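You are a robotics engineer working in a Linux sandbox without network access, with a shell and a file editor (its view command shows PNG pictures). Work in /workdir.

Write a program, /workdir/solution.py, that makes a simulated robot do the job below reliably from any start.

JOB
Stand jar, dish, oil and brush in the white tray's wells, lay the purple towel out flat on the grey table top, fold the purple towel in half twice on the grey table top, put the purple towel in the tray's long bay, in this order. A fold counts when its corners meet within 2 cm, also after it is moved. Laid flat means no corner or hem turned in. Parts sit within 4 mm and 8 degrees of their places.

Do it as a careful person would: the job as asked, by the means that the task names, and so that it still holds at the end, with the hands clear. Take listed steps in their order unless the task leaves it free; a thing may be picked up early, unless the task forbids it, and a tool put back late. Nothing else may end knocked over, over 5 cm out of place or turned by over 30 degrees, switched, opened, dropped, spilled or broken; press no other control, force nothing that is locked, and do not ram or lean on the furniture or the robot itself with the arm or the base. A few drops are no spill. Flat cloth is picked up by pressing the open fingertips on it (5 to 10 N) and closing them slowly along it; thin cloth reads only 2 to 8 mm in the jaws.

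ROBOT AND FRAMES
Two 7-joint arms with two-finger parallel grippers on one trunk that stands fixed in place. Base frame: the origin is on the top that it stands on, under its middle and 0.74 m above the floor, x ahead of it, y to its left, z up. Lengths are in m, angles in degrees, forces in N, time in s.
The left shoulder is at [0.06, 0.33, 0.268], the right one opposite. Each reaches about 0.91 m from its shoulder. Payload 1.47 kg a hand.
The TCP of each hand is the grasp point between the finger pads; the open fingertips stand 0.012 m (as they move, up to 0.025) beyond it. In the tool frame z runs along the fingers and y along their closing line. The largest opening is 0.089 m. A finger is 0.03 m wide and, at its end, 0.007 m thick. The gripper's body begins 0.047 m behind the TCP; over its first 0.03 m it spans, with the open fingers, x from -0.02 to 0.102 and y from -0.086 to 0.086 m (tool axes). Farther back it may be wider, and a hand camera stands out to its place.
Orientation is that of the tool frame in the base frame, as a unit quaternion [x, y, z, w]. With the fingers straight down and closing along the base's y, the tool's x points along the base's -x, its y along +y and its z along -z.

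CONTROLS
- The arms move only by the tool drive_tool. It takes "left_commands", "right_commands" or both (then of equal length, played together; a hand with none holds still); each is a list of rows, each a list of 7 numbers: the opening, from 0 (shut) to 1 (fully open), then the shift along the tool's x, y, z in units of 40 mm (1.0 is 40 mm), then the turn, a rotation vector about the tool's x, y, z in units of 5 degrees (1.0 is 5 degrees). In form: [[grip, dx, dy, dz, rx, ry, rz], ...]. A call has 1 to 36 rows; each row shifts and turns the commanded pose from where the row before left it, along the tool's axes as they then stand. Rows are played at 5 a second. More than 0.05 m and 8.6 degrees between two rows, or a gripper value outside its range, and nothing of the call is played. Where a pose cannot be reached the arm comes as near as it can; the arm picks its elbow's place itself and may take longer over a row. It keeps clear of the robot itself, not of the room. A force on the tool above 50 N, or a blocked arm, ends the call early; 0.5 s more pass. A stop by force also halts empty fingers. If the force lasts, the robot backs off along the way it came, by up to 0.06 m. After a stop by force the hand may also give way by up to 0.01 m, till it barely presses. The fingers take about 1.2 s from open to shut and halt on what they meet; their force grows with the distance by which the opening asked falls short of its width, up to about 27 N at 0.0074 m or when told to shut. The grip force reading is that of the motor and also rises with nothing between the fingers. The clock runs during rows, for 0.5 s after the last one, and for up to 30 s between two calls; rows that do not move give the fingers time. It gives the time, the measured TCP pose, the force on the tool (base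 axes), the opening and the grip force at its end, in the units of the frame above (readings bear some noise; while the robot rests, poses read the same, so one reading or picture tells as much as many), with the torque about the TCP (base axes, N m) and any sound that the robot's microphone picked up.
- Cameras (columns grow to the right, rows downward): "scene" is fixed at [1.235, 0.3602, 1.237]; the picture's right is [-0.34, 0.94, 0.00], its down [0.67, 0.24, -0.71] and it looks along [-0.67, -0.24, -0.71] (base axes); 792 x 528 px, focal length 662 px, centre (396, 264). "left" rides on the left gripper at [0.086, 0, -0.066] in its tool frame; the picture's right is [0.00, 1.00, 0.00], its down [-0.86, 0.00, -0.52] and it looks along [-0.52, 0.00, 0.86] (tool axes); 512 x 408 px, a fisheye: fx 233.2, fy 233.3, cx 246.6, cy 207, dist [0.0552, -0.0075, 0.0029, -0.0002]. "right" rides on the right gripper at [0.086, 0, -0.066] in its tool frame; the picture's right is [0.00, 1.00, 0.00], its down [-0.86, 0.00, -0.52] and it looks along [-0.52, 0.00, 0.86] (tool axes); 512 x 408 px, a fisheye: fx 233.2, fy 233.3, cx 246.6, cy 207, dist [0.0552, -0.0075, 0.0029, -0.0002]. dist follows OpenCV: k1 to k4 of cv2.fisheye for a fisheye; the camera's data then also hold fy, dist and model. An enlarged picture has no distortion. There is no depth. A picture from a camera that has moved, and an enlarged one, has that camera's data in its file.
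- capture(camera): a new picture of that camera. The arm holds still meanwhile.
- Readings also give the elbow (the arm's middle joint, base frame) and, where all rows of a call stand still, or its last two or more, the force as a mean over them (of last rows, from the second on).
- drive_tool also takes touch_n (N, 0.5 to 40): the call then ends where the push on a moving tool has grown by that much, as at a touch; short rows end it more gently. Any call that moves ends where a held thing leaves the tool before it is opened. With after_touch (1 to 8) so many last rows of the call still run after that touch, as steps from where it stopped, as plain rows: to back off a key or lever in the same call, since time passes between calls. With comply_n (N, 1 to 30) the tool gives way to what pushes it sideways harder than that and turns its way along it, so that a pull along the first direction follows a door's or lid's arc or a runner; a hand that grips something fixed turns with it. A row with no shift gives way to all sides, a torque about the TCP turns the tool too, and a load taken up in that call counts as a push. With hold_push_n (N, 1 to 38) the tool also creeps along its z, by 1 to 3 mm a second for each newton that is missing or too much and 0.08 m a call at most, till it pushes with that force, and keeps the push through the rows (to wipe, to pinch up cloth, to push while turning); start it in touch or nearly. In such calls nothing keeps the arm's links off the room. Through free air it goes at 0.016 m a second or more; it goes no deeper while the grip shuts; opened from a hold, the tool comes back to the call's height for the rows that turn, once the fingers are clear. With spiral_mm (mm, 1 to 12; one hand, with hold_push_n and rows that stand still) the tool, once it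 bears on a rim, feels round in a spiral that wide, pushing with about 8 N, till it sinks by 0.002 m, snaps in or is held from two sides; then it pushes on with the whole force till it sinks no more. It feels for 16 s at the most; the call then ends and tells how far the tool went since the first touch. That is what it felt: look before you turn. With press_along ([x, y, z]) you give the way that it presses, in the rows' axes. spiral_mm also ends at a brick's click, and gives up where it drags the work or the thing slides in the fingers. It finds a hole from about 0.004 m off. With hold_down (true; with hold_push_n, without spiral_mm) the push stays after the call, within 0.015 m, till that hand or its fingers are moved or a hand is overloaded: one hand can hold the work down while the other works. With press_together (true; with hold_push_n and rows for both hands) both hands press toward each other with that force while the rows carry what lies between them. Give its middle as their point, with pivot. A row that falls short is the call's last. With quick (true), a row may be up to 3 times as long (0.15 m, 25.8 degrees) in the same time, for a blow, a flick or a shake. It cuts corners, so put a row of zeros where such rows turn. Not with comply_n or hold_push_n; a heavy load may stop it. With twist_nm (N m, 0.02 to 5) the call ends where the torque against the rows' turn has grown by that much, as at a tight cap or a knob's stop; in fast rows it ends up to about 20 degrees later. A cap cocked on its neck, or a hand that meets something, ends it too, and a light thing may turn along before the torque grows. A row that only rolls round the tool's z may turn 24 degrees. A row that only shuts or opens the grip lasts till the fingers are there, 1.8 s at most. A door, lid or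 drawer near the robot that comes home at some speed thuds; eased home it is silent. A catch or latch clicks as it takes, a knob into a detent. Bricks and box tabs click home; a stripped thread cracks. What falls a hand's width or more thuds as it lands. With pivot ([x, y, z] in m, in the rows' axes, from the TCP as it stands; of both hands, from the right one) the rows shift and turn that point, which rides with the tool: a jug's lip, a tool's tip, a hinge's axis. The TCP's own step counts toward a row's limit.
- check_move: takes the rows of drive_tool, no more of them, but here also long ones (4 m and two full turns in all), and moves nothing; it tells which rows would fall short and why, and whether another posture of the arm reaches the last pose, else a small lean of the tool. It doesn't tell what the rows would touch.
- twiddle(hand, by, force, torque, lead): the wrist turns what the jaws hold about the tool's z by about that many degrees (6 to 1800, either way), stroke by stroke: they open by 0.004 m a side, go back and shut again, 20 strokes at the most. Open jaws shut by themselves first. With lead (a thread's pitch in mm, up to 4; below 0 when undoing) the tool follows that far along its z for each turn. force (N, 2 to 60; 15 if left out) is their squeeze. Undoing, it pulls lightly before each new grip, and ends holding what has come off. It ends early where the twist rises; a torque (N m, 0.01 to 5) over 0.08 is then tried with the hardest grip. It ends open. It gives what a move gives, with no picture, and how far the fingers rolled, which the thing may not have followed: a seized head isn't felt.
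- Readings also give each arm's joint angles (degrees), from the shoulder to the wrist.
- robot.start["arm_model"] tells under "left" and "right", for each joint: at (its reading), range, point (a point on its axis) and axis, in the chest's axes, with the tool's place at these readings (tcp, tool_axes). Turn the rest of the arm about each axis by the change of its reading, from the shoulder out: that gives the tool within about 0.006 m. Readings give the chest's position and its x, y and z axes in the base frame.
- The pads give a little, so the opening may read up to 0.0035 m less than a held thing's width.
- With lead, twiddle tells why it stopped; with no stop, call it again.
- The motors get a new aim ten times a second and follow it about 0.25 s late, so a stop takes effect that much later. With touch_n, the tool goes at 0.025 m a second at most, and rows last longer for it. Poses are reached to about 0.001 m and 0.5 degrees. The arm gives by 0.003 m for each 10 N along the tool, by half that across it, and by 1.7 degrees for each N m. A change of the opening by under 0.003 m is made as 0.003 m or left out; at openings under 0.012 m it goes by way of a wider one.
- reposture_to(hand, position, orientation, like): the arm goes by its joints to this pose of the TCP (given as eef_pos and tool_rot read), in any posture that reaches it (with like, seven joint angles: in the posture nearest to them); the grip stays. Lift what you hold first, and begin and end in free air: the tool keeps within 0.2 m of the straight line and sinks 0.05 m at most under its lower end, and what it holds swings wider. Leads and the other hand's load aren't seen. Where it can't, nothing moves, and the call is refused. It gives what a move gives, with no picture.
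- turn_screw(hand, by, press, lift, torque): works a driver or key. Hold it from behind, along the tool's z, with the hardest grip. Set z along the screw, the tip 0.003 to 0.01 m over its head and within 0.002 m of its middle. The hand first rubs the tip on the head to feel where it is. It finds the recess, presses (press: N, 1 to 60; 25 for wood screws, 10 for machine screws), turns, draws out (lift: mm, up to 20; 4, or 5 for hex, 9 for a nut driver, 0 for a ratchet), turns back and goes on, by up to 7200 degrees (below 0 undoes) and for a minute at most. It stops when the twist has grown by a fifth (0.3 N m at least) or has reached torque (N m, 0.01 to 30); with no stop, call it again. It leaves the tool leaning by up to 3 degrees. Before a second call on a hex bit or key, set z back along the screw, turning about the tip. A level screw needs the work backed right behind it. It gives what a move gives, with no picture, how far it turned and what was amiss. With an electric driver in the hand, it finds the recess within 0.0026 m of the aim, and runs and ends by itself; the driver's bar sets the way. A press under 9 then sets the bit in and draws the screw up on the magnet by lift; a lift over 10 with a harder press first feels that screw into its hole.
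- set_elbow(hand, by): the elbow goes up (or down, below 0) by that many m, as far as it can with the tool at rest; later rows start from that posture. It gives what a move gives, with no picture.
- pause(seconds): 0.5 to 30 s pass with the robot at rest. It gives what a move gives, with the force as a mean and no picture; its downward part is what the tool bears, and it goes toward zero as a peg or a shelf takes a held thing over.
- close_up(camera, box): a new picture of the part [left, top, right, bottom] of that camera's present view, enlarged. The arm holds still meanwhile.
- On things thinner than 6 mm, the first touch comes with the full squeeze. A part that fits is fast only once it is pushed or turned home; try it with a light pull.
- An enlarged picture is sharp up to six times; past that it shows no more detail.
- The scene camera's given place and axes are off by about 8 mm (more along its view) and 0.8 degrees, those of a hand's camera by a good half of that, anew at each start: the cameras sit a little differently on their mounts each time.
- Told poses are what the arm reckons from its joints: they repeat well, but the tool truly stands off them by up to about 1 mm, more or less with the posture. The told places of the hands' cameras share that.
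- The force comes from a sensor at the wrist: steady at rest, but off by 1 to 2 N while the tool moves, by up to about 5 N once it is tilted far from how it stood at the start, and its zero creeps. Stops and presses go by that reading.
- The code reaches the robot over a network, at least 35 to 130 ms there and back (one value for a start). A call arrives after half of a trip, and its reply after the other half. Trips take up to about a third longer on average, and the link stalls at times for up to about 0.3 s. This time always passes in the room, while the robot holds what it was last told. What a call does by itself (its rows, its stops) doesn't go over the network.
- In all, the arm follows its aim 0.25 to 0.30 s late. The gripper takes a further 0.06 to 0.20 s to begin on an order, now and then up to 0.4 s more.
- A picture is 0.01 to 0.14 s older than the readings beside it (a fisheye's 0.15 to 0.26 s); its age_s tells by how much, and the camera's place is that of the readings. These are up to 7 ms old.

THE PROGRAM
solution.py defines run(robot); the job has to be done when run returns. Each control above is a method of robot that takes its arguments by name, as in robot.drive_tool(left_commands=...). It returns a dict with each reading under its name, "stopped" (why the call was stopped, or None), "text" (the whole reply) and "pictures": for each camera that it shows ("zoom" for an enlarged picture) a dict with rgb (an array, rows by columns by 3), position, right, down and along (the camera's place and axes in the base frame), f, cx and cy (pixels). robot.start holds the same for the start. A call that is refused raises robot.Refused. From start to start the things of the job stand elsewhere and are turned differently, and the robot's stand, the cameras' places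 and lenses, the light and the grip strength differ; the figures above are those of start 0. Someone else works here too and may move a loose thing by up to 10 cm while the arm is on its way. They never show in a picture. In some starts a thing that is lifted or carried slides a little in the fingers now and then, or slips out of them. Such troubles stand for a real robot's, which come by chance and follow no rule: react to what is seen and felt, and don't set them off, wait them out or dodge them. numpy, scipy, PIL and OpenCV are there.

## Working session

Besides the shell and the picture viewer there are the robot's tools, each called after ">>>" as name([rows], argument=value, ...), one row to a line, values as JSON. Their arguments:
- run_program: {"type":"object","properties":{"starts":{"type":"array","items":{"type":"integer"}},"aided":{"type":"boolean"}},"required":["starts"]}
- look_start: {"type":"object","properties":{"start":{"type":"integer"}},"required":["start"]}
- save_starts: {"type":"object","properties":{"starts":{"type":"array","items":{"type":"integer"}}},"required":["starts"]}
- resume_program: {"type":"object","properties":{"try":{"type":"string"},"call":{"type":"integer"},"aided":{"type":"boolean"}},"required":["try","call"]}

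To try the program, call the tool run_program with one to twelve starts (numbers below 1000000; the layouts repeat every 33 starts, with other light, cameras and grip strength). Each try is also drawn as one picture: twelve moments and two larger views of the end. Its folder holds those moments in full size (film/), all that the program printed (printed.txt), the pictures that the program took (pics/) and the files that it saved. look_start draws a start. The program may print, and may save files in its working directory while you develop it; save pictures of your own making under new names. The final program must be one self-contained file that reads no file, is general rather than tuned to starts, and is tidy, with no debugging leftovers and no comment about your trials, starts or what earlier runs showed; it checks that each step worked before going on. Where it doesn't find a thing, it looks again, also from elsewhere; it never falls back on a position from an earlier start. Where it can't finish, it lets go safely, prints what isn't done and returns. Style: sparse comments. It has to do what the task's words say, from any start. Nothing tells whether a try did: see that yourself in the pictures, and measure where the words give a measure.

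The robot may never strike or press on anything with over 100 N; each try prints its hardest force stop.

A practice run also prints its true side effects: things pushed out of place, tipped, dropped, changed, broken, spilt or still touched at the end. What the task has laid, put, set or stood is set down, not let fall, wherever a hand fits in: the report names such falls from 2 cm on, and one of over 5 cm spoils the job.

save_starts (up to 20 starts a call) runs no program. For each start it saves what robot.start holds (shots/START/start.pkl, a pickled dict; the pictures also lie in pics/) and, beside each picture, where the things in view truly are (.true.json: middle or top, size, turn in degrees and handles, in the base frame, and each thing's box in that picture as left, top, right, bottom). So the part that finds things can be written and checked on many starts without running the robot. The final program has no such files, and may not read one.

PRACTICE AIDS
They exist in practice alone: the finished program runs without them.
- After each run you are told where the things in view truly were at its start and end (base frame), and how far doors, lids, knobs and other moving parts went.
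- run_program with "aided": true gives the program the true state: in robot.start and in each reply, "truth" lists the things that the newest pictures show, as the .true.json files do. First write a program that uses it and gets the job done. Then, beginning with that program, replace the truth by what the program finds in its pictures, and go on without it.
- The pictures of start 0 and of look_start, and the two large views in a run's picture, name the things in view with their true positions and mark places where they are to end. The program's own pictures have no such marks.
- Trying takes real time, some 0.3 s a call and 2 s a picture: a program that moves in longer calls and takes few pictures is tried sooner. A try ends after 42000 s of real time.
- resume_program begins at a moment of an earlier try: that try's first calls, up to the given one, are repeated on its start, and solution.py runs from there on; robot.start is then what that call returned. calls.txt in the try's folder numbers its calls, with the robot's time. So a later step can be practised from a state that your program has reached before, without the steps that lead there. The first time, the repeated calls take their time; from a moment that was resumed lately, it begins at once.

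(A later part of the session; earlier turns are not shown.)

```bash
cd /workdir; cat dev/towel.py dev/job3.py
```

```text
# ---------------------------------------------------------------- the towel

SHORT, LONG = 0.275, 0.415
LAYOUT = vec(0.44, 0.0)
CORNER_IN = 0.024


class Corner:
    def __init__(self, p, edges, flaw):
        self.p, self.edges, self.flaw = p, edges, flaw

    def edge_to(self, goal):
        """Of the corner's two edges the one that leads towards a place, and its normal into the cloth."""
        along, other = sorted(self.edges, key=lambda e: -e @ (goal[:2] - self.p))
        return along, perp(along) * np.sign(perp(along) @ other)


class Shape:
    """The towel's outline as pictures show it."""

    grid = Grid((0.0, -0.72), (0.72, 0.6), 0.001)

    def __init__(self, views, z):
        self.views, self.z = views, z
        points = self.grid.points(z)
        seen = [v.sees(points, 2) & ~v.behind_hand(points) for v in views]
        purple = [s & (v.sample(points, v.purple) > 0.5) for v, s in zip(views, seen)]
        bare = np.any([s & ~p for s, p in zip(seen, purple)], axis=0)
        self.raised = np.any(purple, axis=0) & bare
        mask = ndimage.binary_opening(np.any(purple, axis=0) & ~bare, iterations=2)
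        contours = cv2.findContours(mask.astype(np.uint8), cv2.RETR_EXTERNAL, cv2.CHAIN_APPROX_NONE)[0]
        contour = max(contours, key=cv2.contourArea, default=np.zeros((1, 1, 2), np.int32))
        self.mask = cv2.fillPoly(np.zeros(mask.shape, np.uint8), [contour], 1) > 0
        self.cover = self.mask.sum() * self.grid.cell ** 2 / (SHORT * LONG)
        self.whole = self.cover > 0.07 and np.any(seen, axis=0)[ndimage.binary_dilation(self.mask, iterations=4)].all()
        line = ndimage.gaussian_filter1d(self.grid.metres(contour[:, 0]), 1.0, axis=0, mode="wrap")
        length = np.r_[0, np.cumsum(np.linalg.norm(np.diff(line, axis=0), axis=1))]
        self.line = np.column_stack([np.interp(np.arange(0, length[-1] + 1e-6, 0.002), length, c) for c in line.T])
        self.middle = (self.line.min(0) + self.line.max(0)) / 2
        self.radius = np.linalg.norm(self.line - self.middle, axis=1).max()

    def read(self, layer, xy):
        j, i = np.moveaxis(np.round(self.grid.cells(xy)).astype(int), -1, 0)
        return layer[i.clip(0, layer.shape[0] - 1), j.clip(0, layer.shape[1] - 1)]

    def corners(self):
        """Sharp, square places of the outline that lie on the table, the cleanest first."""
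        line, n = self.line, len(self.line)
        parallax = cv2.GaussianBlur(self.raised.astype(np.float32), (0, 0), 0.009 / self.grid.cell)
        found = []
        for i in range(n):
            sides = [line[(i + s * np.arange(3, 24)) % n] for s in (1, -1)]
            a, b = (unit(s[8] - s[0]) for s in sides)
            if abs(a @ b) > 0.75 or not self.read(self.mask, line[i] + 0.01 * unit(a + b)):
                continue
            tip = sides[0][0] + a * ((sides[1][0] - sides[0][0]) @ perp(b)) / (a @ perp(b))
            runs = [np.sum(np.maximum.accumulate(np.abs((s - s[0]) @ perp(e))) < 0.002) for s, e in zip(sides, (a, b))]
            a, b = (unit(s[max(r - 1, 8)] - s[0]) for s, r in zip(sides, runs))
            flaw = abs(a @ b) / 0.4 + np.linalg.norm(tip - line[i]) / 0.004 + (42 - sum(runs)) / 20
            found.append(Corner((tip + line[i]) / 2, (a, b), flaw + self.read(parallax, line[i]) / 0.1))
        best = []
        for corner in sorted(found, key=lambda c: c.flaw):
            if all(np.linalg.norm(corner.p - c.p) > 0.025 for c in best):
                best.append(corner)
        return best

    def frame(self):
        """The middle, short way, long way (towards +y) and size of the rectangle around the outline."""
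        middle, size, angle = cv2.minAreaRect(self.line.astype(np.float32))
        long_way = perp(way(angle)) if size[0] < size[1] else way(angle)
        long_way = long_way * np.copysign(1, long_way[1])
        return vec(*middle), -perp(long_way), long_way, np.sort(size)

    def quad(self):
        """The outline's four outermost points: near and far at the right end, far and near at the left."""
        _, short_way, long_way, _ = self.frame()
        return np.array([self.line[np.argmax(self.line @ (a * short_way + b * long_way))]
                         for a, b in ((-1, -1), (1, -1), (1, 1), (-1, 1))])

    def sides(self):
        quad = self.quad()
        return np.linalg.norm(np.roll(quad, -1, 0) - quad, axis=1)

    def dent(self):
        """How far the outline strays from the straight lines between its outermost points."""
        quad = self.quad().astype(np.float32)
        return max(abs(cv2.pointPolygonTest(quad, (float(x), float(y)), True)) for x, y in self.line)

    def is_flat(self):
        return self.whole and np.abs(self.sides() - (SHORT, LONG) * 2).max() < 0.013 and self.dent() < 0.013

    def long_edge(self):
        """The best pair of corners that seem to share a long edge, the left one first."""
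        pairs = []
        corners = [c for c in self.corners() if c.flaw < 3]
        for a in corners:
            for b in corners:
                span = np.linalg.norm(b.p - a.p)
                if a.p[1] - b.p[1] > 0.15 and 0.34 < span < LONG + 0.015:
                    (ea, na), (eb, nb) = a.edge_to(b.p), b.edge_to(a.p)
                    aim = min(ea @ (b.p - a.p), eb @ (a.p - b.p)) / span
                    if aim > 0.88 and na @ nb > 0.6:
                        pairs.append((a.flaw + b.flaw + 40 * (LONG - span) + 15 * (1 - aim), a, b))
        return [pair[1:] for pair in sorted(pairs, key=lambda p: p[0])]


class Pinch:
    """Takes an edge of the towel: one finger pins the cloth, the other sweeps the edge up against it."""

    # plies: how far in it pins, opening, width of the fold, height of the cloth, greatest lean
    SIZES = {1: (0.030, 0.048, 0.008, 0.004, 20), 2: (0.036, 0.054, 0.012, 0.008, 30), 4: (0.036, 0.06, 0.014, 0.015, 20)}

    def __init__(self, edge, inward, heading, plies=1, run_in=(0, 0)):
        self.inward, self.heading, self.run_in = inward, heading, at(run_in, 0)
        self.depth, self.opening, self.fold, self.pile, self.lean = self.SIZES[plies]
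        self.edge, self.spot = edge, edge + inward * self.depth
        self.held = self.spot - inward * self.fold / 2

    @classmethod
    def at_corner(cls, hand, corner, goal):
        along, inward = corner.edge_to(goal)
        heading = bearing(along)
        if abs(wrap(heading - radial(hand, corner.p))) > 135:
            heading += 180
        return cls(corner.p + along * CORNER_IN, inward, heading, run_in=0.018 * (along + inward))

    def pose(self, opening, height=0.001):
        """Leans so that the outer fingertip runs on the table while the inner one rests on the cloth."""
        opening = max(opening, self.fold)
        lean = min(np.degrees(np.arcsin(min(1, self.pile / (opening + 0.007)))), self.lean)
        R = tool(self.heading, lean, bearing(self.inward))
        pin = at(self.spot, (opening + 0.007) * np.sin(np.radians(lean)) + height)
        return pin - R[:, 1] * np.sign(R[:2, 1] @ self.inward) * opening / 2 - R[:, 2] * tip_reach(opening), R

    def possible(self, hand):
        outer = self.spot - self.inward * (self.opening + 0.004)
        return (np.all(outer < TABLE[1]) and np.all(outer > TABLE[0])
                and all(in_reach(hand, *self.pose(w, z)) for w, z in ((0, 0), (self.opening, 0), (self.opening, 0.1))))


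def tips_at(xy, z, R):
    """The pose that has the shut fingertips at a place."""
    return at(xy, z) - R[:, 2] * 0.025, R


class TowelWork(WellWork):
    def __init__(self, robot):
        super().__init__(robot)
        self.towel = None

    def outline(self, hand, xy, z, heights=0.3, shifts=(0,)):
        views = [classify(self.look(hand, xy + vec(0, s), heights, 0), self.tray) for s in shifts]
        return Shape(views, z)

    def see_towel(self, z=0.004):
        """The whole outline, looked for where the towel was last and then around."""
        places = [LAYOUT, vec(0.45, -0.36), vec(0.4, 0.3)]
        places = places if self.towel is None else [self.towel] + places
        for _ in range(6):
            xy = places.pop(0)
            shape = self.outline(nearer_hand(xy - (0, 0.06)), xy, z)
            if shape.whole and np.linalg.norm(shape.middle - xy) < 0.09:
                self.towel = shape.middle
                return shape
            if shape.area > 0.003 and np.linalg.norm(shape.middle - xy) > 0.02:
                places.insert(0, shape.middle)
            elif shape.area > 0.003:
                self.towel = shape.middle
                return self.outline(nearer_hand(xy), xy, z, 0.36, (-0.1, 0.1))
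            if not places:
                break
        raise Failed("the towel is nowhere to be seen")

    def unmoved(self, hand, shape):
        """Whether the cloth before the hand's camera lies as the outline has it."""
        view = classify(self.shot(hand), self.tray)
        points = Grid(view.origin - 0.12, view.origin + 0.12, 0.004).points(shape.z)
        was = shape.covers(points)
        sure = ndimage.binary_erosion(was, iterations=3) | ~ndimage.binary_dilation(was, iterations=3)
        sure &= view.sees(points, 2) & ~view.behind_hand(points) & (view.sample(points, view.chance["black"]) < 0.5)
        return np.sum(sure & ((view.sample(points, view.purple) > 0.5) != was)) < 0.05 * sure.sum()

    def pinch(self, pinches, shape, push=8, check=True):
        """Pinches with one hand or both; tells whether all of them hold cloth."""
        paths = {}
        for hand, pinch in pinches.items():
            p, R = pinch.pose(pinch.opening, 0.006)
            self.travel(hand, p - pinch.run_in + UP * 0.095, R, pinch.opening, clear=0.16)
            paths[hand] = [(p - pinch.run_in + UP * 0.02, R), (p - pinch.run_in, R), (p - pinch.run_in, R), (p, R)]
        self.follow(paths, 0.1)
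        level = {}
        for hand, pinch in pinches.items():
            p, R = pinch.pose(pinch.opening)
            self.go(hand, p, R, touch_n=4)
            level[hand] = 0.001 + max(self.pos(hand)[2] - p[2], 0)
        if check and not all(self.unmoved(hand, shape) for hand in pinches):
            return False
        shares = list(np.linspace(0.9, 0, 10)) + [0, 0]
        self.follow({h: [(*p.pose(p.opening * f, level[h]), p.opening * f) for f in shares] for h, p in pinches.items()},
                    hold_push_n=push)
        return self.holds(pinches)

    def holds(self, hands):
        return all(self.width(hand) > 0.001 for hand in hands)

    def move_cloth(self, paths, speed):
        """Follows the paths; tells whether the hands got to their ends with the cloth."""
        return not self.follow(paths, speed) and self.holds(paths)

    def release(self, hands, opening):
        """Opens the fingers, draws them back along themselves and rises."""
        self.fingers({h: max(opening, self.opening[h]) for h in hands}, steps=2, rest=2)
        paths = {}
        for h in hands:
            back, R = self.pos(h) - self.rot(h)[:, 2] * 0.04, self.rot(h)
            paths[h] = [(back, R), (at(back, max(back[2], 0.15)), tool(split(R)[0]))]
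        self.follow(paths, 0.12)

    def hands_off(self):
        """Lets go of the cloth, after lowering what hangs from a hand."""
        for hand in HANDS:
            if self.opening[hand] == 0 and self.holds([hand]) and self.pos(hand)[2] > 0.09:
                low = at((self.pos(hand)[:2] + LAYOUT) / 2, 0.07)
                self.go(hand, low, tool(split(self.rot(hand))[0]), speed=0.15)
        low = [h for h in HANDS if self.opening[h] == 0 or self.pos(h)[2] < 0.09]
        if low:
            self.release(low, 0.04)

    def lay(self, span, hang, side):
        """Lifts the towel by both hands, draws it taut and lays it down while moving to +x or -x (side)."""
        R = {"left": tool(-90), "right": tool(90)}
        out = {"left": 1, "right": -1}
        now = min(np.linalg.norm(self.pos("left") - self.pos("right")), span)

        def bar(hand, x, z):
            return tips_at(LAYOUT + vec(side * x, out[hand] * now / 2), z, R[hand])

        start = SHORT / 2 - 0.02 - hang
        paths = {h: [(self.pos(h) + UP * 0.06, self.rot(h)), bar(h, start + 0.07, hang + 0.05)] for h in HANDS}
        if not self.move_cloth(paths, 0.15):
            return None
        if span > now + 0.006:
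            now = span
            self.follow({h: [bar(h, start + 0.07, hang + 0.05)] for h in HANDS}, touch_n=2.5)
            now = np.linalg.norm(self.pos("left") - self.pos("right")) - 0.004
        steps = [(start - 0.035, hang + 0.05), (start + 0.005, hang + 0.005),
                 (start + hang - 0.02, 0.025), (start + hang + 0.003, 0.009)]
        return now if self.move_cloth({h: [bar(h, *s) for s in steps] for h in HANDS}, 0.15) else None

    def spread(self, pinches):
        """Lays the towel out by the two ends of a long edge."""
        edge = self.pos("left")[:2] - self.pos("right")[:2]
        side = 1 if pinches["right"].inward @ perp(edge) > 0 else -1
        if self.lay(LONG - 2 * CORNER_IN - 0.003, SHORT - 0.03, side):
            self.release(HANDS, 0.04)
        self.towel = LAYOUT

    def first_hold(self, shape, turn_no):
        """A pinch for the right hand: at a corner that lies on the table, else anywhere on the outline."""
        options = []
        for corner in shape.corners():
            for edge in corner.edges:
                pinch = Pinch.at_corner("right", corner, corner.p + edge)
                if pinch.possible("right"):
                    bump = self.room.read(self.room.floor, pinch.edge - pinch.inward * 0.02)
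                    options.append((corner.flaw + 300 * bump + abs(wrap(pinch.heading - radial("right", corner.p))) / 150,
                                    pinch))
        options.sort(key=lambda o: o[0])
        if options and turn_no % 4 < 3:
            return options[turn_no % 4 % len(options)][1]
        n = len(shape.line)
        for i in np.argsort(np.linalg.norm(shape.line - vec(0.45, -0.3), axis=1))[::10]:
            along = unit(shape.line[(i + 8) % n] - shape.line[i - 8])
            inward = perp(along) * (1 if shape.covers(shape.line[i] + 0.012 * perp(along)) else -1)
            pinch = Pinch(shape.line[i], inward, bearing(along * np.sign(along @ way(radial("right", shape.line[i])))), 2)
            if pinch.possible("right"):
                return pinch
        raise Failed("the towel is out of reach")

    def unravel(self, shape, turn_no):
        """Hung by one corner, the towel offers the opposite one; laid down by those two, it offers the others."""
        if not self.pinch({"right": self.first_hold(shape, turn_no)}, shape, check=False):
            return
        self.use("right")
        here, x = self.pos("right"), LAYOUT[0] + 0.02
        hang = [(here + UP * 0.05, self.rot("right")), (handy("right", here, 0.25), tool(20)),
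                (vec(x, 0.06, 0.53), tool(60, 30, 40)), (vec(x, 0.0, 0.46), tool(60, 20, 40)),
                (vec(x, -0.19, 0.25), tool(70)), (vec(x, -0.42, 0.045), tool(70, 20, 90))]
        self.towel = vec(x, -0.2)
        if not self.move_cloth({"right": hang}, 0.18):
            return
        shape = self.outline("left", vec(x, 0.02), 0.004, 0.22)
        tips = [c for c in shape.corners() if c.p[1] > shape.line[:, 1].max() - 0.04]
        tip = tips[0] if tips else Corner(shape.line[np.argmax(shape.line[:, 1])], (way(-45), way(-135)), 9)
        if not self.pinch({"left": Pinch.at_corner("left", tip, self.pos("right"))}, shape):
            return
        span = self.lay(np.hypot(SHORT, LONG) - 0.055, 0.21, -1)
        self.towel = LAYOUT
        if not span or span < 0.41:
            return
        self.release(["right"], 0.04)
        shape = self.outline("right", LAYOUT - (0, 0.14), 0.006, 0.26)
        held = self.pos("left")[:2]
        tips = [c for c in shape.corners()
                if c.p[0] > held[0] + 0.1 and abs(np.linalg.norm(c.p - held) - LONG + 0.03) < 0.05]
        if tips:
            pinches = {"right": Pinch.at_corner("right", tips[0], held)}
            if pinches["right"].possible("right") and self.pinch(pinches, shape):
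                self.spread(pinches)

    def flatten(self, shape, turn_no):
        for a, b in shape.long_edge() if shape.area > 0.5 * SHORT * LONG else []:
            pinches = {"left": Pinch.at_corner("left", a, b.p), "right": Pinch.at_corner("right", b, a.p)}
            if all(p.possible(h) for h, p in pinches.items()):
                if self.pinch(pinches, shape):
                    self.spread(pinches)
                return
        self.unravel(shape, turn_no)

    def fold_once(self, shape):
        """Both hands bring the far long edge over onto the near one."""
        near_right, far_right, far_left, near_left = shape.quad()
        along = unit(far_right - far_left)
        inward = -perp(along)
        ends = {"left": (far_left, near_left, along), "right": (far_right, near_right, -along)}
        pinches = {h: Pinch(far + CORNER_IN * e, inward, bearing(e)) for h, (far, _, e) in ends.items()}
        if not self.pinch(pinches, shape):
            return
        # share of the way, height, lean, and how much the hands draw apart
        sweep = [(0.05, 0.035, -10, 0.001), (0.22, 0.075, 0, 0.002), (0.5, 0.10, 3, 0.003),
                 (0.78, 0.07, 5, 0.003), (0.98, 0.035, 5, 0.003), (1, 0.014, 5, 0.002)]
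        paths = {}
        for h, (_, near, e) in ends.items():
            a, b = pinches[h].held, near + CORNER_IN * e - inward * 0.025
            paths[h] = [tips_at(a + (b - a) * f - e * apart, z, tool(bearing(e), lean, bearing(-inward)))
                        for f, z, lean, apart in sweep]
        if self.move_cloth(paths, 0.1):
            self.release(HANDS, 0.022)
        self.towel = shape.middle + inward * SHORT / 4

    def fold_again(self, shape):
        """The right hand brings the left end over onto the right one."""
        near_right, far_right, far_left, near_left = shape.quad()
        inward = unit(near_right + far_right - near_left - far_left)
        heading = bearing(perp(inward))
        pinch = Pinch(near_left + unit(far_left - near_left) * 0.075, inward, heading, 2)
        self.use("right")
        if not self.pinch({"right": pinch}, shape):
            return
        a, b = pinch.held, near_right + unit(far_right - near_right) * 0.075 - inward * 0.022
        sweep = [(0.04, 0.045, -20), (0.22, 0.115, 0), (0.5, 0.16, 20), (0.75, 0.112, 40), (0.93, 0.055, 50),
                 (1, 0.034, 50), (1, 0.022, 50)]
        path = [tips_at(a + (b - a) * f, z, tool(heading, lean, bearing(-inward))) for f, z, lean in sweep]
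        self.towel = shape.middle + inward * LONG / 4
        if self.move_cloth({"right": path}, 0.1):
            R = self.rot("right")
            upper = R[:, 1] * np.sign(R[2, 1])
            self.go("right", self.pos("right") + upper * (0.024 - self.width("right")) / 2, R, 0.024, speed=0.03)
            self.release(["right"], 0.024)

    def stow(self, shape):
        """The left hand draws the packet by its last crease over the tray's end into the bay."""
        _, _, far_left, near_left = shape.quad()
        middle, _, long_way, size = shape.frame()
        crease = middle + long_way * size[1] / 2
        pinch = Pinch(crease, -long_way, bearing(-perp(long_way)), 4)
        self.use("left")
        if not self.pinch({"left": pinch}, shape, push=6):
            return
        ahead = perp(way(self.tray[2]))

        def pose(xy, z, towards, lean=15):
            return tips_at(xy, z, tool(bearing(-perp(towards)), lean, bearing(towards)))

        path = [pose(pinch.held, 0.025, long_way, -20), pose(pinch.held + long_way * 0.01, 0.03, long_way),
                pose(pinch.held + long_way * 0.04, 0.04, long_way)]
        path += [pose(on_tray(self.tray, (0, y)), z, ahead) for y, z in ((-0.215, 0.06), (-0.03, 0.06), (0.02, 0.04), (0.03, 0.02))]
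        self.towel = on_tray(self.tray, (0, -0.036))
        if self.move_cloth({"left": path}, 0.08):
            self.go("left", self.pos("left") + at(ahead, 0) * 0.012, opening=0.04, speed=0.03)
            self.fingers({"left": 0.04}, rest=1)
            self.go("left", self.pos("left") + UP * 0.12, speed=0.1)
```

```bash
cd /workdir; cat dev/tray.py dev/colours.py dev/job1.py
```

```text
# ---------------------------------------------------------------- tray

TRAY_HALF = vec(0.100, 0.175)
TRAY_TOP = 0.018
PLATE_TOP = 0.017
BAY_FLOOR = 0.004
BAY = (vec(-0.095, -0.169), vec(0.095, 0.097))
WELLS = {"jar": (-0.065, 0.133, 0.026), "dish": (-0.009, 0.133, 0.019),
         "oil": (0.036, 0.133, 0.014), "brush": (0.076, 0.133, 0.0115)}


def on_tray(pose, xy):
    """Tray coordinates (wells towards +y) to the table's; a pose is x, y and a turn."""
    xy = np.asarray(xy, float)
    return pose[:2] + xy[..., :1] * way(pose[2]) + xy[..., 1:2] * perp(way(pose[2]))


def off_tray(pose, xy):
    d = np.asarray(xy, float)[..., :2] - pose[:2]
    return np.stack([d @ way(pose[2]), d @ perp(way(pose[2]))], -1)


def tray_edges(wells):
    """Rows of x, y, z, the normal towards the darker side, and 1 on a well's brim."""
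    edges = []
    for n in (vec(1, 0), vec(0, 1), vec(-1, 0), vec(0, -1)):
        half = abs(perp(n) @ TRAY_HALF) - 0.02
        edges += [(*(n * TRAY_HALF + perp(n) * s), TRAY_TOP, *n, 0) for s in np.arange(-half, half, 0.005)]
    for x, y, r in (WELLS[name] for name in wells):
        edges += [(*(vec(x, y) + r * way(a)), PLATE_TOP, *-way(a), 1) for a in np.arange(0, 360, 0.18 / r)]
    return np.array(edges)


def spot_tray(view, wells, turned=None):
    """A rough pose of the tray and how well its outline stands out there."""
    grid = Grid((0.0, -0.25), (0.75, 0.72), 0.003)
    points = grid.points(TRAY_TOP)
    light = cv2.GaussianBlur(view.sample(points, view.light()), (0, 0), 1.0)
    usable = ndimage.binary_erosion(view.sees(points, 3), iterations=3)
    slope = [np.clip(g * usable / 0.06, -1, 1).astype(np.float32) for g in np.gradient(light)]
    slope = [cv2.GaussianBlur(g, (0, 0), 1.0) for g in slope]
    edges, half = tray_edges(wells), 70
    best = (-np.inf, None)
    for angle in np.arange(0, 360, 2.0) if turned is None else turned + np.arange(-80, 81, 2.0):
        pose = vec(0, 0, angle)
        i, j = np.round(on_tray(pose, edges[:, :2]) / grid.cell).astype(int).T + half
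        score = 0
        for g, n in zip(slope, on_tray(pose, edges[:, 3:5]).T):
            pattern = np.zeros((2 * half + 1,) * 2, np.float32)
            pattern[i, j] = -n / len(edges)
            score = score + cv2.filter2D(g, -1, pattern, borderType=cv2.BORDER_CONSTANT)
        _, top, _, where = cv2.minMaxLoc(score)
        if top > best[0]:
            best = (top, vec(*grid.metres(where), wrap(angle)))
    return best[1], best[0]


def edges_in_view(view, pose, edges):
    """Those edges that the picture shows against their background, not over their own wall."""
    spots = np.column_stack([on_tray(pose, edges[:, :2]), edges[:, 2]])
    outward = ((spots - view.origin)[:, :2] * (on_tray(pose, edges[:, 3:5]) - pose[:2])).sum(1)
    return edges[((edges[:, 5] > 0) | (outward > -0.01)) & view.sees(spots, 4) & ~view.behind_hand(spots)]


def trace_tray(view, pose, edges, reach):
    """The pixels where the picture shows these edges, looked for along their normals."""
    edges = edges_in_view(view, pose, edges)
    if len(edges) == 0:
        return np.zeros((0, 2)), edges
    spots, normals = on_tray(pose, edges[:, :2]), on_tray(pose, edges[:, 3:5]) - pose[:2]
    steps = np.linspace(-reach, reach, 41)
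    line = np.dstack([spots[:, None] + steps[:, None] * normals[:, None], np.repeat(edges[:, 2:3], 41, 1)])
    profile = view.sample(line, view.light())
    drop = -ndimage.gaussian_filter1d(profile, 0.0006 / (steps[1] - steps[0]) + 0.5, axis=1, order=1, mode="nearest")
    rows = np.arange(len(edges))
    k = np.argmax(drop * np.exp(-0.7 * (steps / reach) ** 2), axis=1).clip(1, 39)
    a, b, c = (drop[rows, k + d] for d in (-1, 0, 1))
    shift = np.clip((a - c) / (2 * np.minimum(a - 2 * b + c, -1e-9)), -1, 1) * (steps[1] - steps[0])
    found = line[rows, k] + np.column_stack([normals * shift[:, None], 0 * shift])
    sharp = b / (steps[1] - steps[0]) > 12
    keep = sharp & (k > 1) & (k < 39) & view.sees(found, 4) & ~view.behind_hand(found)
    return view.project(found[keep]), edges[keep]


def fit_tray(views, pose, wells, calibrate=False):
    """Refines the tray's pose, and if asked the camera's mounting; also gives the share of edges met."""
    edges = tray_edges(wells)
    x = np.concatenate([pose, np.zeros(2), views[0].fix])
    prior = vec(0, 0, 0, 1500, 1500, 120, 120, 120, 150, 150, 100)
    free = len(x) if calibrate else 5

    def misses(part):
        y = np.concatenate([part, x[free:]])
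        out = []
        for view, (pixels, e) in zip(views, traced):
            view.mount(y[5:])
            off = ((off_tray(y[:3], view.on_plane(pixels, e[:, 2:3])) - e[:, :2]) * e[:, 3:5]).sum(1)
            out.append((off - y[3:5][e[:, 5].astype(int)]) / 0.0004)
        return np.concatenate(out + [(y * prior)[3:free]])

    for reach in (0.016, 0.009, 0.005, 0.003, 0.002):
        rough = reach > 0.006
        traced = [trace_tray(v, x[:3], edges[edges[:, 5] == 0] if rough else edges, reach) for v in views]
        if sum(len(e) for _, e in traced) < 40:
            return pose, views[0].fix, 0.0
        x[:free] = least_squares(misses, x[:free], loss="cauchy", f_scale=reach / 0.002,
                                 x_scale=np.where(np.arange(free) == 2, 0.3, 0.002)).x
        met = np.sum(np.abs(misses(x[:free])[:3 - free]) < 2.5)
    return vec(x[0], x[1], wrap(x[2])), x[5:], met / (len(edges) * len(views))


def tray_agrees(view, pose, wells):
    """The share of the tray's edges in open view that the picture shows where this pose puts them."""
    edges = edges_in_view(view, pose, tray_edges(wells))
    pixels, found = trace_tray(view, pose, edges, 0.006)
    off = ((off_tray(pose, view.on_plane(pixels, found[:, 2:3])) - found[:, :2]) * found[:, 3:5]).sum(1)
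    return (np.sum(np.abs(off) < 0.002) + 3) / (len(edges) + 3)


# ---------------------------------------------------------------- colours

# Shades of each material against the table's grey: log red/green, log blue/green, log brightness, their spreads.
SHADES = {
    "table": [(0, 0, 0.02, .016, .014, .13), (0.01, 0, -0.5, .025, .02, .35)],
    "white": [(0.12, -0.06, 0.1, .05, .02, .2), (0.05, -0.03, 0.3, .03, .02, .13)],
    "board": [(0.26, -0.05, 0.05, .06, .018, .25), (0.20, -0.03, 0.24, .03, .014, .1)],
    "towel": [(0.32, 0.42, -0.6, .09, .13, .5), (0.37, 0.51, -0.13, .04, .06, .16)],
    "black": [(0.18, -0.05, -1.7, .1, .11, .27), (0.05, -0.03, -1.45, .045, .04, .33)],
    "gold": [(0.34, -0.55, -0.75, .035, .06, .22), (0.34, -0.43, -0.4, .11, .07, .22)],
    "glare": [(0.11, -0.26, 0.35, .03, .08, .13)],
    "blue": [(-0.12, 0.15, -0.2, .05, .03, .18), (-0.01, 0.11, -0.13, .06, .028, .16)],
    "amber": [(0.49, -0.85, -0.6, .09, .17, .23), (0.33, -1.06, -0.22, .05, .1, .13), (0.25, -0.8, -0.05, .045, .15, .14)],
    "copper": [(0.47, -0.24, -0.64, .04, .033, .19), (0.53, -0.2, -0.42, .12, .03, .19), (0.33, -0.15, -0.37, .06, .035, .3)],
    "bristle": [(0.21, 0.02, -0.05, .04, .022, .25), (0.14, 0.01, 0.3, .03, .017, .12)],
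}


def tints(rgb):
    r, g, b = np.moveaxis(np.log(np.asarray(rgb, np.float32) + 12), -1, 0)
    return np.stack([r - g, b - g, (r + g + b) / 3], -1)


def table_grey(view, tray):
    points = Grid(TABLE[0], TABLE[1], 0.006).points(0)
    bare = view.sees(points, 3) & ~view.behind_hand(points)
    bare &= (np.abs(off_tray(tray, points)) > TRAY_HALF + 0.01).any(-1)
    tint = tints(view.sample(points))[bare]
    tint = tint[(np.abs(tint[:, :2]) < 0.17).all(1) & (tint[:, 2] > 3.8)]
    return np.median(tint, axis=0) if len(tint) > 30 else vec(0, 0, 4.9)


def classify(view, tray):
    """Gives the view, for each material, a map of the chance that a pixel shows it."""
    tint = (tints(cv2.GaussianBlur(view.rgb, (0, 0), 0.8)) - table_grey(view, tray)).astype(np.float32)
    like = {}
    for name, shades in SHADES.items():
        like[name] = sum((1 + (((tint - s[:3]) / s[3:]) ** 2).sum(-1) / 8) ** -5.5 / s[3:].prod()
                         for s in np.array(shades, np.float32)) / len(shades)
    total = sum(like.values())
    view.purple = np.minimum(tint[..., 0] / 0.36, tint[..., 1] / 0.48)
    view.chance = {name: (x / total).astype(np.float32) for name, x in like.items()}
    spots = view.on_plane(np.dstack(np.indices(total.shape)[::-1]), TRAY_TOP)
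    over_tray = (np.abs(off_tray(tray, spots)) < TRAY_HALF).all(-1)
    view.chance["china"] = np.where(over_tray, 0.5 * view.chance["white"], view.chance["white"])
    return view


# ---------------------------------------------------------------- the job

PARK = {"left": vec(0.27, 0.62, 0.3), "right": vec(0.27, -0.62, 0.3)}
TRAY_TO_FILL = vec(0.4, 0.26, 0.0)
TRAY_ASIDE = vec(0.41, 0.42, -90.0)
TURNING_PLACE = vec(0.41, 0.3)


class Eyes(Arms):
    """The arms with their cameras."""

    def __init__(self, robot):
        super().__init__(robot)
        self.fix = {h: np.zeros(6) for h in HANDS}

    def shot(self, hand, target=None, half=100):
        if target is None:
            pic = self.call("capture", camera=hand)["pictures"][hand]
        else:
            d = self.rot(hand).T @ (target - self.pos(hand)) - CAMERA
            across = vec(d[1], d @ vec(-0.857, 0, -0.515))
            middle = vec(250, 205) + 240 * unit(across) * np.arctan2(np.linalg.norm(across), d @ vec(-0.515, 0, 0.857))
            middle = np.clip(middle, half, vec(511, 407) - half)
            box = [int(x) for x in (*(middle - half), *(middle + half))]
            pic = self.call("close_up", camera=hand, box=box)["pictures"]["zoom"]
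        return View(pic, self.fix[hand], (self.rot(hand), self.width(hand)))

    def use(self, hand):
        """Gets the other hand out of the way, unless it holds something."""
        if self.opening[other_hand(hand)] > 0:
            self.park(other_hand(hand))

    def look(self, hand, xy, z, heading, target=None, half=130):
        """A picture from over a place, enlarged around a target."""
        self.use(hand)
        p = handy(hand, xy, z)
        heading = radial(hand, p) + np.clip(wrap(heading - radial(hand, p)), -150, 150)
        self.travel(hand, p, tool(heading), FULL_OPEN, clear=min(z, 0.2))
        self.fingers({hand: FULL_OPEN})
        return self.shot(hand, target, half)

    def park(self, hand):
        if np.linalg.norm(self.pos(hand) - PARK[hand]) > 0.02:
            self.travel(hand, PARK[hand], tool(radial(hand, PARK[hand])))


class TrayWork(Eyes):
    def __init__(self, robot):
        super().__init__(robot)
        self.tray = None
        self.empty_wells = list(WELLS)

    def find_tray(self):
        """Looks where the tray was last, then around; gives the picture that showed it."""
        near = [] if self.tray is None else [(self.tray[:2], 0.3, wrap(2 * self.tray[2]) / 2)]
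        around = [((0.38, 0.28), 0.36, 0), ((0.38, 0.2), 0.36, 80), ((0.38, 0.36), 0.36, -80), ((0.36, 0.05), 0.36, 0)]
        for xy, z, heading in near + around:
            view = self.look("left", xy, z, heading)
            pose, score = spot_tray(view, self.empty_wells, None if len(self.empty_wells) > 2 else self.tray[2])
            pose, _, met = fit_tray([view], pose, self.empty_wells)
            if score > 0.4 and met > (0.5 if self.fix["left"].any() else 0.1):
                self.tray = pose
                return view
        raise Failed("the tray is nowhere to be seen")

    def calibrate(self, hand):
        """Works out how the hand's camera sits on its mount, from the tray seen from several sides."""
        for _ in range(3):
            middle = handy(hand, self.tray, 0.3)[:2]
            out = radial(hand, middle)
            side = perp(way(out))
            stops = [(middle - 0.07 * side, 0.27, out + 90), (middle, 0.19, out), (middle + 0.07 * side, 0.27, out - 90),
                     (middle - 0.04 * way(out), 0.31, out + 140)]
            views = [self.look(hand, *stop) for stop in stops]
            pose, fix, met = fit_tray(views, self.tray, self.empty_wells, calibrate=True)
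            if met > 0.6:
                self.fix[hand] = fix
                self.tray = pose if hand == "left" else self.tray
                return
            self.find_tray()
        raise Failed("the tray's outline does not fit the pictures")

    def tray_route(self, goal):
        """Poses that lead to the goal; large turns are made where there is room."""
        start, swing = self.tray, wrap(goal[2] - self.tray[2])
        end = vec(goal[0], goal[1], start[2] + swing)
        stops = [start, end]
        if abs(swing) > 10:
            stops[1:1] = [at(TURNING_PLACE, start[2]), at(TURNING_PLACE, end[2])]
        route = [start]
        for a, b in zip(stops, stops[1:]):
            n = int(max(np.linalg.norm(b[:2] - a[:2]) / 0.014, abs(b[2] - a[2]) / 4.5)) + 1
            route += [a + (b - a) * k / n for k in range(1, n + 1)]
        return route

    def move_tray(self, goal, sides=(1, -1)):
        """Slides the tray by its rim; gives the pose in which it was first taken hold of."""
        taken_at = None
        for _ in range(8):
            self.find_tray()
            if np.linalg.norm(self.tray[:2] - goal[:2]) < 0.004 and abs(wrap(self.tray[2] - goal[2])) < 1.5:
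                return self.tray if taken_at is None else taken_at
            route = self.tray_route(goal)
            options = []
            for side in sides:
                for along in (-0.03, -0.07, 0.03):
                    for flip in (90, -90):
                        path = [(at(on_tray(q, (side * 0.0977, along)), 0.031), tool(q[2] + flip)) for q in route]
                        spare = np.minimum.accumulate([plain_posture("left", *q)[1] for q in path])
                        n = int(np.sum(spare > 0))
                        if n > 1 and in_reach("left", at(path[0][0], 0.15), path[0][1]):
                            options.append((n + min(spare[n - 1], 10) / 20 - abs(along + 0.03), path[:n]))
            if not options:
                raise Failed("the tray's rim is out of reach")
            path = max(options, key=lambda o: o[0])[1]
            p, R = path[0]
            self.travel("left", at(p, 0.075), R, 0.02, clear=0.15)
            if not self.go("left", p, R, touch_n=4):
                self.fingers({"left": 0}, rest=1)
                if 0.002 < self.width("left") < 0.008:
                    taken_at = self.tray if taken_at is None else taken_at
                    self.follow({"left": path[1:]}, 0.08)
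                    self.tray = route[len(path) - 1]
                self.fingers({"left": 0.02}, rest=1)
            self.go("left", at(self.pos("left"), 0.15), speed=0.15)
        raise Failed("the tray would not go to its place")
```

```bash
cd /workdir; cat dev/things.py dev/job2.py
```

```text
# ---------------------------------------------------------------- the small things

TABLE = (vec(-0.16, -0.64), vec(0.615, 0.54))
BOARD_TOP = 0.006

# Outlines from the foot up: height, radius and the materials that may show on the way to that point.
OUTLINES = {
    "jar": [(0, 0, None), (0, .025, None), (.026, .025, "china"), (.038, .025, "gold"), (.038, 0, "gold glare sheen")],
    "dish": [(0, 0, None), (0, .018, "blue"), (.030, .018, "blue bristle"), (.030, .012, "blue bristle"),
             (.030, 0, "blue")],
    "oil": [(0, 0, None), (0, .0125, "amber gold"), (.015, .013, "amber gold"), (.035, .013, "amber gold label"),
            (.043, .013, "amber gold"), (.048, .0077, "amber gold"), (.060, .0077, "black"), (.061, .005, "black"),
            (.076, .005, "black"), (.076, 0, "black")],
    "brush": [(0, 0, None), (0, .0105, "copper"), (.040, .0105, "copper"), (.063, .0145, "bristle"),
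              (.072, .011, "bristle"), (.076, 0, "bristle")],
}
PART_WHITE = {"label": 0.6, "sheen": 0.4}
GRIP_BANDS = {"jar": (0.006, 0.036, 0.05), "dish": (0.005, 0.029, 0.036),
              "oil": (0.006, 0.042, 0.026), "brush": (0.004, 0.038, 0.021)}
SEAT_GRIP = {"jar": 0.04, "dish": 0.0405, "oil": 0.045, "brush": 0.055}
HOVER = 0.09
MARKS = {"jar": ("gold", 0.035, 0.02), "dish": ("blue", 0.015, 0.015),
         "oil": ("amber", 0.023, 0.012), "brush": ("copper", 0.02, 0.01)}


class Thing:
    """A thing that is round about its axis; a pose is its foot and the direction to its top."""

    def __init__(self, name):
        self.name, self.foot, self.axis, self.views = name, None, UP, []
        self.staged, self.doubted, self.hidden_below = False, None, -1.0
        outline = OUTLINES[name]
        self.rings = np.array([o[:2] for o in outline])
        self.height, self.radius = self.rings.max(0)
        skin, self.paints = [], []
        for (h0, r0, _), (h1, r1, paint) in zip(outline, outline[1:]):
            length, pitch = np.hypot(h1 - h0, r1 - r0), self.radius / 6 + 0.001
            n = int(length / pitch) + 1
            for t in (np.arange(n) + 0.5) / n:
                r, m = r0 + t * (r1 - r0), int(2 * np.pi * (r0 + t * (r1 - r0)) / pitch) + 2
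                for c, s in way((np.arange(m) + 0.38 * len(skin)) * 360 / m).T:
                    normal = vec(c * (h1 - h0), s * (h1 - h0), r0 - r1) / length
                    skin.append((r * c, r * s, h0 + t * (h1 - h0), *normal, r / m * length / n))
                    self.paints.append(paint)
        self.skin, self.paints = np.array(skin), np.array(self.paints, object)

    @property
    def middle(self):
        return self.foot + self.axis * self.height / 2

    @property
    def stands(self):
        return self.axis[2] > 0.8

    @staticmethod
    def frames(axes):
        a = np.cross(axes, vec(0.7, 0.1, 0.71))
        a /= np.linalg.norm(a, axis=-1, keepdims=True)
        return np.stack([a, np.cross(axes, a), axes], -2)

    def points(self):
        return self.foot + self.skin[:, :3] @ self.frames(self.axis)

    def distance(self, points):
        d = points - self.foot
        h = d @ self.axis
        off = np.sqrt(np.maximum((d * d).sum(-1) - h * h, 0)) - np.interp(h, *self.rings[1:np.argmax(self.rings[:, 0]) + 1].T)
        beyond = np.maximum(-h, h - self.height)
        return np.where((off > 0) & (beyond > 0), np.hypot(off, beyond), np.maximum(off, beyond))

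    def shown(self, view):
        """The share of the thing that is in a picture's open view."""
        return np.mean(view.sees(self.points(), 1) & ~view.behind_hand(self.points()))

    def lowest(self, feet, axes):
        rise = axes[..., 2:]
        return feet[..., 2] + (self.rings[:, 0] * rise - self.rings[:, 1] * np.sqrt(1.000001 - rise ** 2)).min(-1)

    def match(self, views, feet, axes, thin=1):
        """For each pose, from -1 to 1, how well the pictures show the thing's colours where they ought to be."""
        frames = self.frames(axes)
        hit, whole = np.zeros(len(feet)), 0.0
        for paint in sorted(set(self.paints) - {None}):
            skin = self.skin[self.paints == paint][::thin]
            points, normals = feet[:, None] + skin[:, :3] @ frames, skin[:, 3:6] @ frames
            for view in views:
                if paint not in view.cache:
                    shown = sum(view.chance["white"] * PART_WHITE[m] if m in PART_WHITE else view.chance[m]
                                for m in paint.split())
                    view.cache[paint] = cv2.GaussianBlur(2 * shown - 1, (0, 0), 1.0)
                to_eye = view.origin - feet - axes * self.height / 2
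                to_eye /= np.linalg.norm(to_eye, axis=1, keepdims=True)
                area = np.maximum(np.einsum("nkd,nd->nk", normals, to_eye), 0) * skin[:, 6]
                open_view = view.sees(points, 1) & ~view.behind_hand(points) & (points[..., 2] > self.hidden_below)
                hit += (area * open_view * view.sample(points, view.cache[paint])).sum(1)
                whole += skin[:, 6].sum() * 0.28
        return hit / whole

    def refine(self, views, foot, axis, floor=(0.0, TRAY_TOP), reach=0.005, rounds=9, upright=False):
        """The best pose near this one that rests between two heights, and its match."""
        random = np.random.default_rng(0)
        mean = np.concatenate([foot + axis * self.height / 2, axis])
        spread = vec(reach, reach, reach / 2, *[0 if upright else reach * 25] * 3)
        for k in range(rounds):
            x = mean + spread * random.standard_normal((60, 6)) * (np.arange(60) > 0)[:, None]
            x[:, 3:] /= np.linalg.norm(x[:, 3:], axis=1, keepdims=True)
            low = self.lowest(x[:, :3] - x[:, 3:] * self.height / 2, x[:, 3:])
            x[:, 2] += np.clip(low, *floor) - low
            fit = self.match(views, x[:, :3] - x[:, 3:] * self.height / 2, x[:, 3:], 2 if k < rounds - 3 else 1)
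            best = x[np.argsort(-fit)[:8]]
            mean, spread = best.mean(0), 0.45 * spread + 0.55 * best.std(0)
        axis = unit(mean[3:])
        if axis[2] > 0.85 and not upright:
            level = self.refine(views, mean[:3] - UP * self.height / 2, UP, floor, 0.002, 5, True)
            if level[2] > fit.max() - 0.025 or self.height > 0.05:
                return level
        return mean[:3] - axis * self.height / 2, axis, float(fit.max())

    def sits(self, views, tray):
        """Whether the pictures show the thing upright and down in its well."""
        seat = at(on_tray(tray, WELLS[self.name][:2]), BAY_FLOOR)
        self.hidden_below = PLATE_TOP
        foot, _, fit = self.refine(views, seat, UP, (BAY_FLOOR, TRAY_TOP), 0.004, upright=True)
        self.foot, self.axis, self.views, self.hidden_below = seat, UP, [], -1.0
        return fit > 0.05 and np.linalg.norm((foot - seat) * (1, 1, 0.5)) < 0.005

    def search(self, views):
        """The best pose anywhere on the table, and its match."""
        material, mark, size = MARKS[self.name]
        grid = Grid(TABLE[0], TABLE[1], 0.003)
        ways = [UP] + [at(way(a), 0) for a in range(0, 360, 15)]
        found = []
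        for axes, z in ((np.array(ways[:1]), mark + 0.003), (np.array(ways[1:]), self.radius)):
            points = grid.points(z)
            seen = [v.sees(points, 1) & ~v.behind_hand(points) for v in views]
            votes = sum(v.sample(points, v.chance[material]) * s for v, s in zip(views, seen)) / (sum(seen) + 0.5)
            votes = cv2.GaussianBlur(votes, (0, 0), 0.6 * size / grid.cell)
            peaks = np.argwhere((votes == ndimage.maximum_filter(votes, 9)) & (votes > max(0.08, 0.35 * votes.max())))
            shifts = np.array([(x, y, 0) for x in (-0.006, 0, 0.006) for y in (-0.006, 0, 0.006)])
            tried = []
            for i, j in sorted(peaks, key=lambda p: -votes[p[0], p[1]])[:5]:
                turned = np.repeat(axes, len(shifts), 0)
                feet = points[i, j] + np.tile(shifts, (len(axes), 1)) - turned * mark
                fit = self.match(views, feet, turned, 3)
                tried.append((fit.max(), feet[fit.argmax()], turned[fit.argmax()]))
            for _, foot, axis in sorted(tried, key=lambda t: -t[0])[:2]:
                foot, axis, fit = self.refine(views, foot, axis)
                found.append((foot, axis, fit - (0.15 if axis[2] < 0.8 and self.height < 0.05 else 0)))
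        return max(found, key=lambda f: f[2], default=(None, UP, -1.0))


SEARCH_ROUND = [("right", vec(0.26, -0.38)), ("right", vec(0.5, -0.36)), ("right", vec(0.3, -0.06)),
                ("left", vec(0.52, 0.05)), ("left", vec(0.28, 0.3)), ("left", vec(0.52, 0.38)),
                ("right", vec(0.05, -0.56)), ("left", vec(0.08, 0.03))]
WELL_DEPTH = 0.013
SEEN = 0.1


class WellWork(TrayWork):
    def __init__(self, robot):
        super().__init__(robot)
        self.room = Room()
        self.put_backs = 0

    def loose(self):
        return [self.room.things[name] for name in self.empty_wells]

    def survey(self, hand, xy):
        """Looks at a part of the table from three sides and notes the loose things there."""
        r = max(np.linalg.norm(xy[:2] - SHOULDER[hand]), 0.29)
        views = []
        for swing in (6.6 / r, 0, -6.6 / r):
            out = radial(hand, xy) + swing
            view = self.look(hand, SHOULDER[hand] + r * way(out), 0.25, out, at(xy, 0.02), 140)
            views.append(classify(view, self.tray))
        self.room.learn(views)
        for thing in self.loose():
            foot, axis, fit = thing.search(views)
            if fit > SEEN and np.linalg.norm(foot[:2] - xy[:2]) < 0.2:
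                thing.foot, thing.axis, thing.views = foot, axis, views

    def find(self, thing):
        near = [] if thing.foot is None else [(nearer_hand(thing.foot), thing.middle)]
        thing.views = []
        for hand, xy in near + SEARCH_ROUND:
            self.survey(hand, xy)
            if thing.views:
                return
        raise Failed(f"the {thing.name} is nowhere to be seen")

    def still_there(self, hand, thing):
        """Looks at a thing from where the hand is; sharpens its pose, or forgets it if it is not there."""
        view = classify(self.shot(hand, thing.middle, 110), self.tray)
        if thing.shown(view) < 0.8:
            return True
        rest = thing.lowest(thing.foot, thing.axis)
        foot, axis, _ = thing.refine(thing.views[:3] + [view], thing.foot, thing.axis, (rest, rest), 0.003,
                                     upright=thing.axis[2] == 1)
        if thing.match([view], foot[None], axis[None])[0] < SEEN - 0.2:
            if thing.doubted is not None and np.linalg.norm(thing.doubted - thing.foot) < 0.006:
                return True
            thing.views, thing.doubted = [], thing.foot
            return False
        thing.foot, thing.axis, thing.views = foot, axis, thing.views[:3] + [view]
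        return True

    def approach(self, grip):
        self.use(grip.hand)
        self.travel(grip.hand, grip.p + UP * HOVER, grip.R, max(grip.opening, 0.07), clear=grip.p[2] + HOVER + 0.04)
        return self.still_there(grip.hand, grip.thing)

    def shut_on(self, grip):
        """Comes down from above and closes; tells whether the fingers have the thing."""
        hand, thing = grip.hand, grip.thing
        self.go(hand, at(grip.p, self.pos(hand)[2]), grip.R, grip.opening)
        if self.pos(hand)[2] > grip.p[2] + 0.003 and self.go(hand, grip.p, grip.R, touch_n=3):
            if self.pos(hand)[2] > grip.p[2] + 0.005:
                return False
            self.go(hand, self.pos(hand) + UP * 0.002)
        width = GRIP_BANDS[thing.name][2]
        self.fingers({hand: width - 0.002}, steps=4)
        self.fingers({hand: 0}, rest=1)
        return width - 0.005 < self.width(hand) < 2 * thing.radius + 0.004

    def let_go(self, hand, opening, rise=HOVER):
        self.opening[hand] = self.width(hand)
        self.fingers({hand: max(opening, self.width(hand))}, steps=3, rest=1)
        if rise:
            self.go(hand, self.pos(hand) + UP * rise, speed=0.12)

    def give_up_grip(self, grip):
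        self.let_go(grip.hand, grip.opening)
        grip.thing.views = []

    def carry(self, grip, p, R):
        """Lifts the held thing just clear of what is in the way and brings it over a pose; False if it is lost."""
        hand, thing, start = grip.hand, grip.thing, self.pos(grip.hand)
        load = np.vstack([HAND_BODY, finger_points(grip.opening), (thing.points() - grip.p) @ grip.R])
        poses = best_arc(hand, (start, grip.R), (p, R))[0]
        for lift in (0.035, 0.06, 0.085, 0.11):
            swept = np.vstack([q + UP * lift + load @ S.T for q, S in poses])
            if min(*self.room.gaps(swept, thing), self.room.above_floor(swept)) > 0.014:
                break
        stopped = self.go(hand, start + UP * lift, speed=0.1)
        stopped = stopped or self.follow({hand: [(q + UP * lift, S) for q, S in poses]}, 0.15)
        if self.width(hand) < GRIP_BANDS[thing.name][2] - 0.005:
            thing.foot = at(self.pos(hand), 0)
            return False
        if stopped:
            self.settle(hand, p + UP * 0.14, R)
        return True

    def fetch(self, grip):
        """Brings a thing to the middle of the table: stood up, or else laid so that it can be stood up."""
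        hand, thing = grip.hand, grip.thing
        if not self.approach(grip):
            return
        grip = plan_grip(self.room, hand, thing, near=grip) or grip
        p, R, foot, axis = plan_place(self.room, grip, grip.over_foot > 0.003)
        if not (self.shut_on(grip) and self.carry(grip, p, R)):
            return self.give_up_grip(grip)
        self.go(hand, p + UP * 0.03, R, speed=0.12)
        if not self.go(hand, p + UP * 0.008, R, touch_n=2):
            self.go(hand, p - UP * 0.008, R, speed=0.012, touch_n=2)
        self.let_go(hand, grip.opening)
        thing.foot, thing.axis, thing.views, thing.staged = foot, axis, [], axis[2] == 1

    def check_wells(self):
        """Measures the tray from opposite sides, so that the camera's own error cancels, and notes what sits in it."""
        for _ in range(3):
            row = on_tray(self.tray, (0, WELLS["jar"][1]))
            views = [self.look("left", row, 0.16, self.tray[2] + side, at(row, PLATE_TOP), 130) for side in (90, -90)]
            pose, _, met = fit_tray(views, self.tray, self.empty_wells)
            if met > 0.2:
                self.tray = pose
                views = [classify(view, pose) for view in views]
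                self.empty_wells = [name for name, thing in self.room.things.items()
                                    if name in self.empty_wells or not thing.sits(views, pose)]
                return
            self.find_tray()
        raise Failed("the wells are not where the tray's outline puts them")

    def seat(self, thing):
        """Takes a standing thing from above, centres it by two grips crosswise and lowers it into its well."""
        hand, height = "left", SEAT_GRIP[thing.name]
        self.check_wells()
        if np.linalg.norm(self.tray[:2] - TRAY_TO_FILL[:2]) > 0.04 or abs(self.tray[2]) > 15:
            self.move_tray(TRAY_TO_FILL)
            return
        opening = min(2 * thing.radius + 0.022, FULL_OPEN)
        R, across = tool(self.tray[2]), tool(self.tray[2] + 90)
        if not self.approach(Grip(hand, thing, thing.foot + UP * height, across, opening)):
            return
        first, grip = (Grip(hand, thing, thing.foot + UP * height, S, opening) for S in (across, R))
        if not self.shut_on(first):
            return self.give_up_grip(first)
        self.let_go(hand, opening, 0)
        well = at(on_tray(self.tray, WELLS[thing.name][:2]), PLATE_TOP)
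        brim = well + UP * height
        if not (self.shut_on(grip) and self.carry(grip, brim - UP * 0.012, R)):
            return self.give_up_grip(grip)
        self.call("set_elbow", hand=hand, by=0.1)
        self.go(hand, brim + UP * 0.02, R, speed=0.1)
        if self.put_backs < 3 and tray_agrees(self.shot(hand), self.tray, self.empty_wells[1:]) < 0.5:
            return self.put_back(grip)
        if not self.go(hand, brim + UP * 0.004, R, touch_n=3):
            self.go(hand, brim - UP * (WELL_DEPTH + 0.005), R, speed=0.012, touch_n=3)
        if self.pos(hand)[2] > brim[2] - WELL_DEPTH + 0.004 and self.width(hand) > 0.01:
            self.fingers({hand: 0}, rest=2, hold_push_n=8, spiral_mm=4)
        self.let_go(hand, 2 * thing.radius + 0.012)
        self.empty_wells.remove(thing.name)
        self.check_wells()

    def put_back(self, grip):
        """The tray is not where it was: sets the held thing down where it came from and looks for the tray."""
        self.put_backs += 1
        here = Grip(grip.hand, grip.thing, grip.p, self.rot(grip.hand), grip.opening)
        if self.carry(here, grip.p, grip.R):
            self.go(grip.hand, grip.p - UP * 0.006, grip.R, touch_n=2)
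        self.give_up_grip(grip)
        self.find_tray()

    def ready(self, thing):
        """Whether the left hand can take the thing from straight above."""
        if thing.axis[2] < 0.99 or not all(in_reach("left", at(thing.foot, z), tool(-45)) for z in (0.04, 0.19)):
            return False
        around = np.array([thing.foot + at(way(a) * (thing.radius + 0.025), 0.02) for a in range(0, 360, 20)])
        return min(self.room.gaps(around, thing)) > 0.008 and thing.foot[1] > -0.22

    def fill_wells(self):
        for _ in range(30):
            if not self.empty_wells:
                return
            thing = self.loose()[0]
            if not thing.views and not thing.staged:
                self.find(thing)
            thing.staged = False
            self.room.survey(self.tray)
            if self.ready(thing):
                self.seat(thing)
                continue
            plans = []
            for other in self.loose():
                if other.views and not self.ready(other) and (not plans or plans[0].score < 18):
                    plans += filter(None, [plan_grip(self.room, nearer_hand(other.foot), other)])
            if not plans:
                raise Failed(f"there is no room for the fingers around the {thing.name}")
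            self.fetch(max(plans, key=lambda g: g.score + 6 * (g.thing is thing)))
        raise Failed("the wells could not be filled")
```

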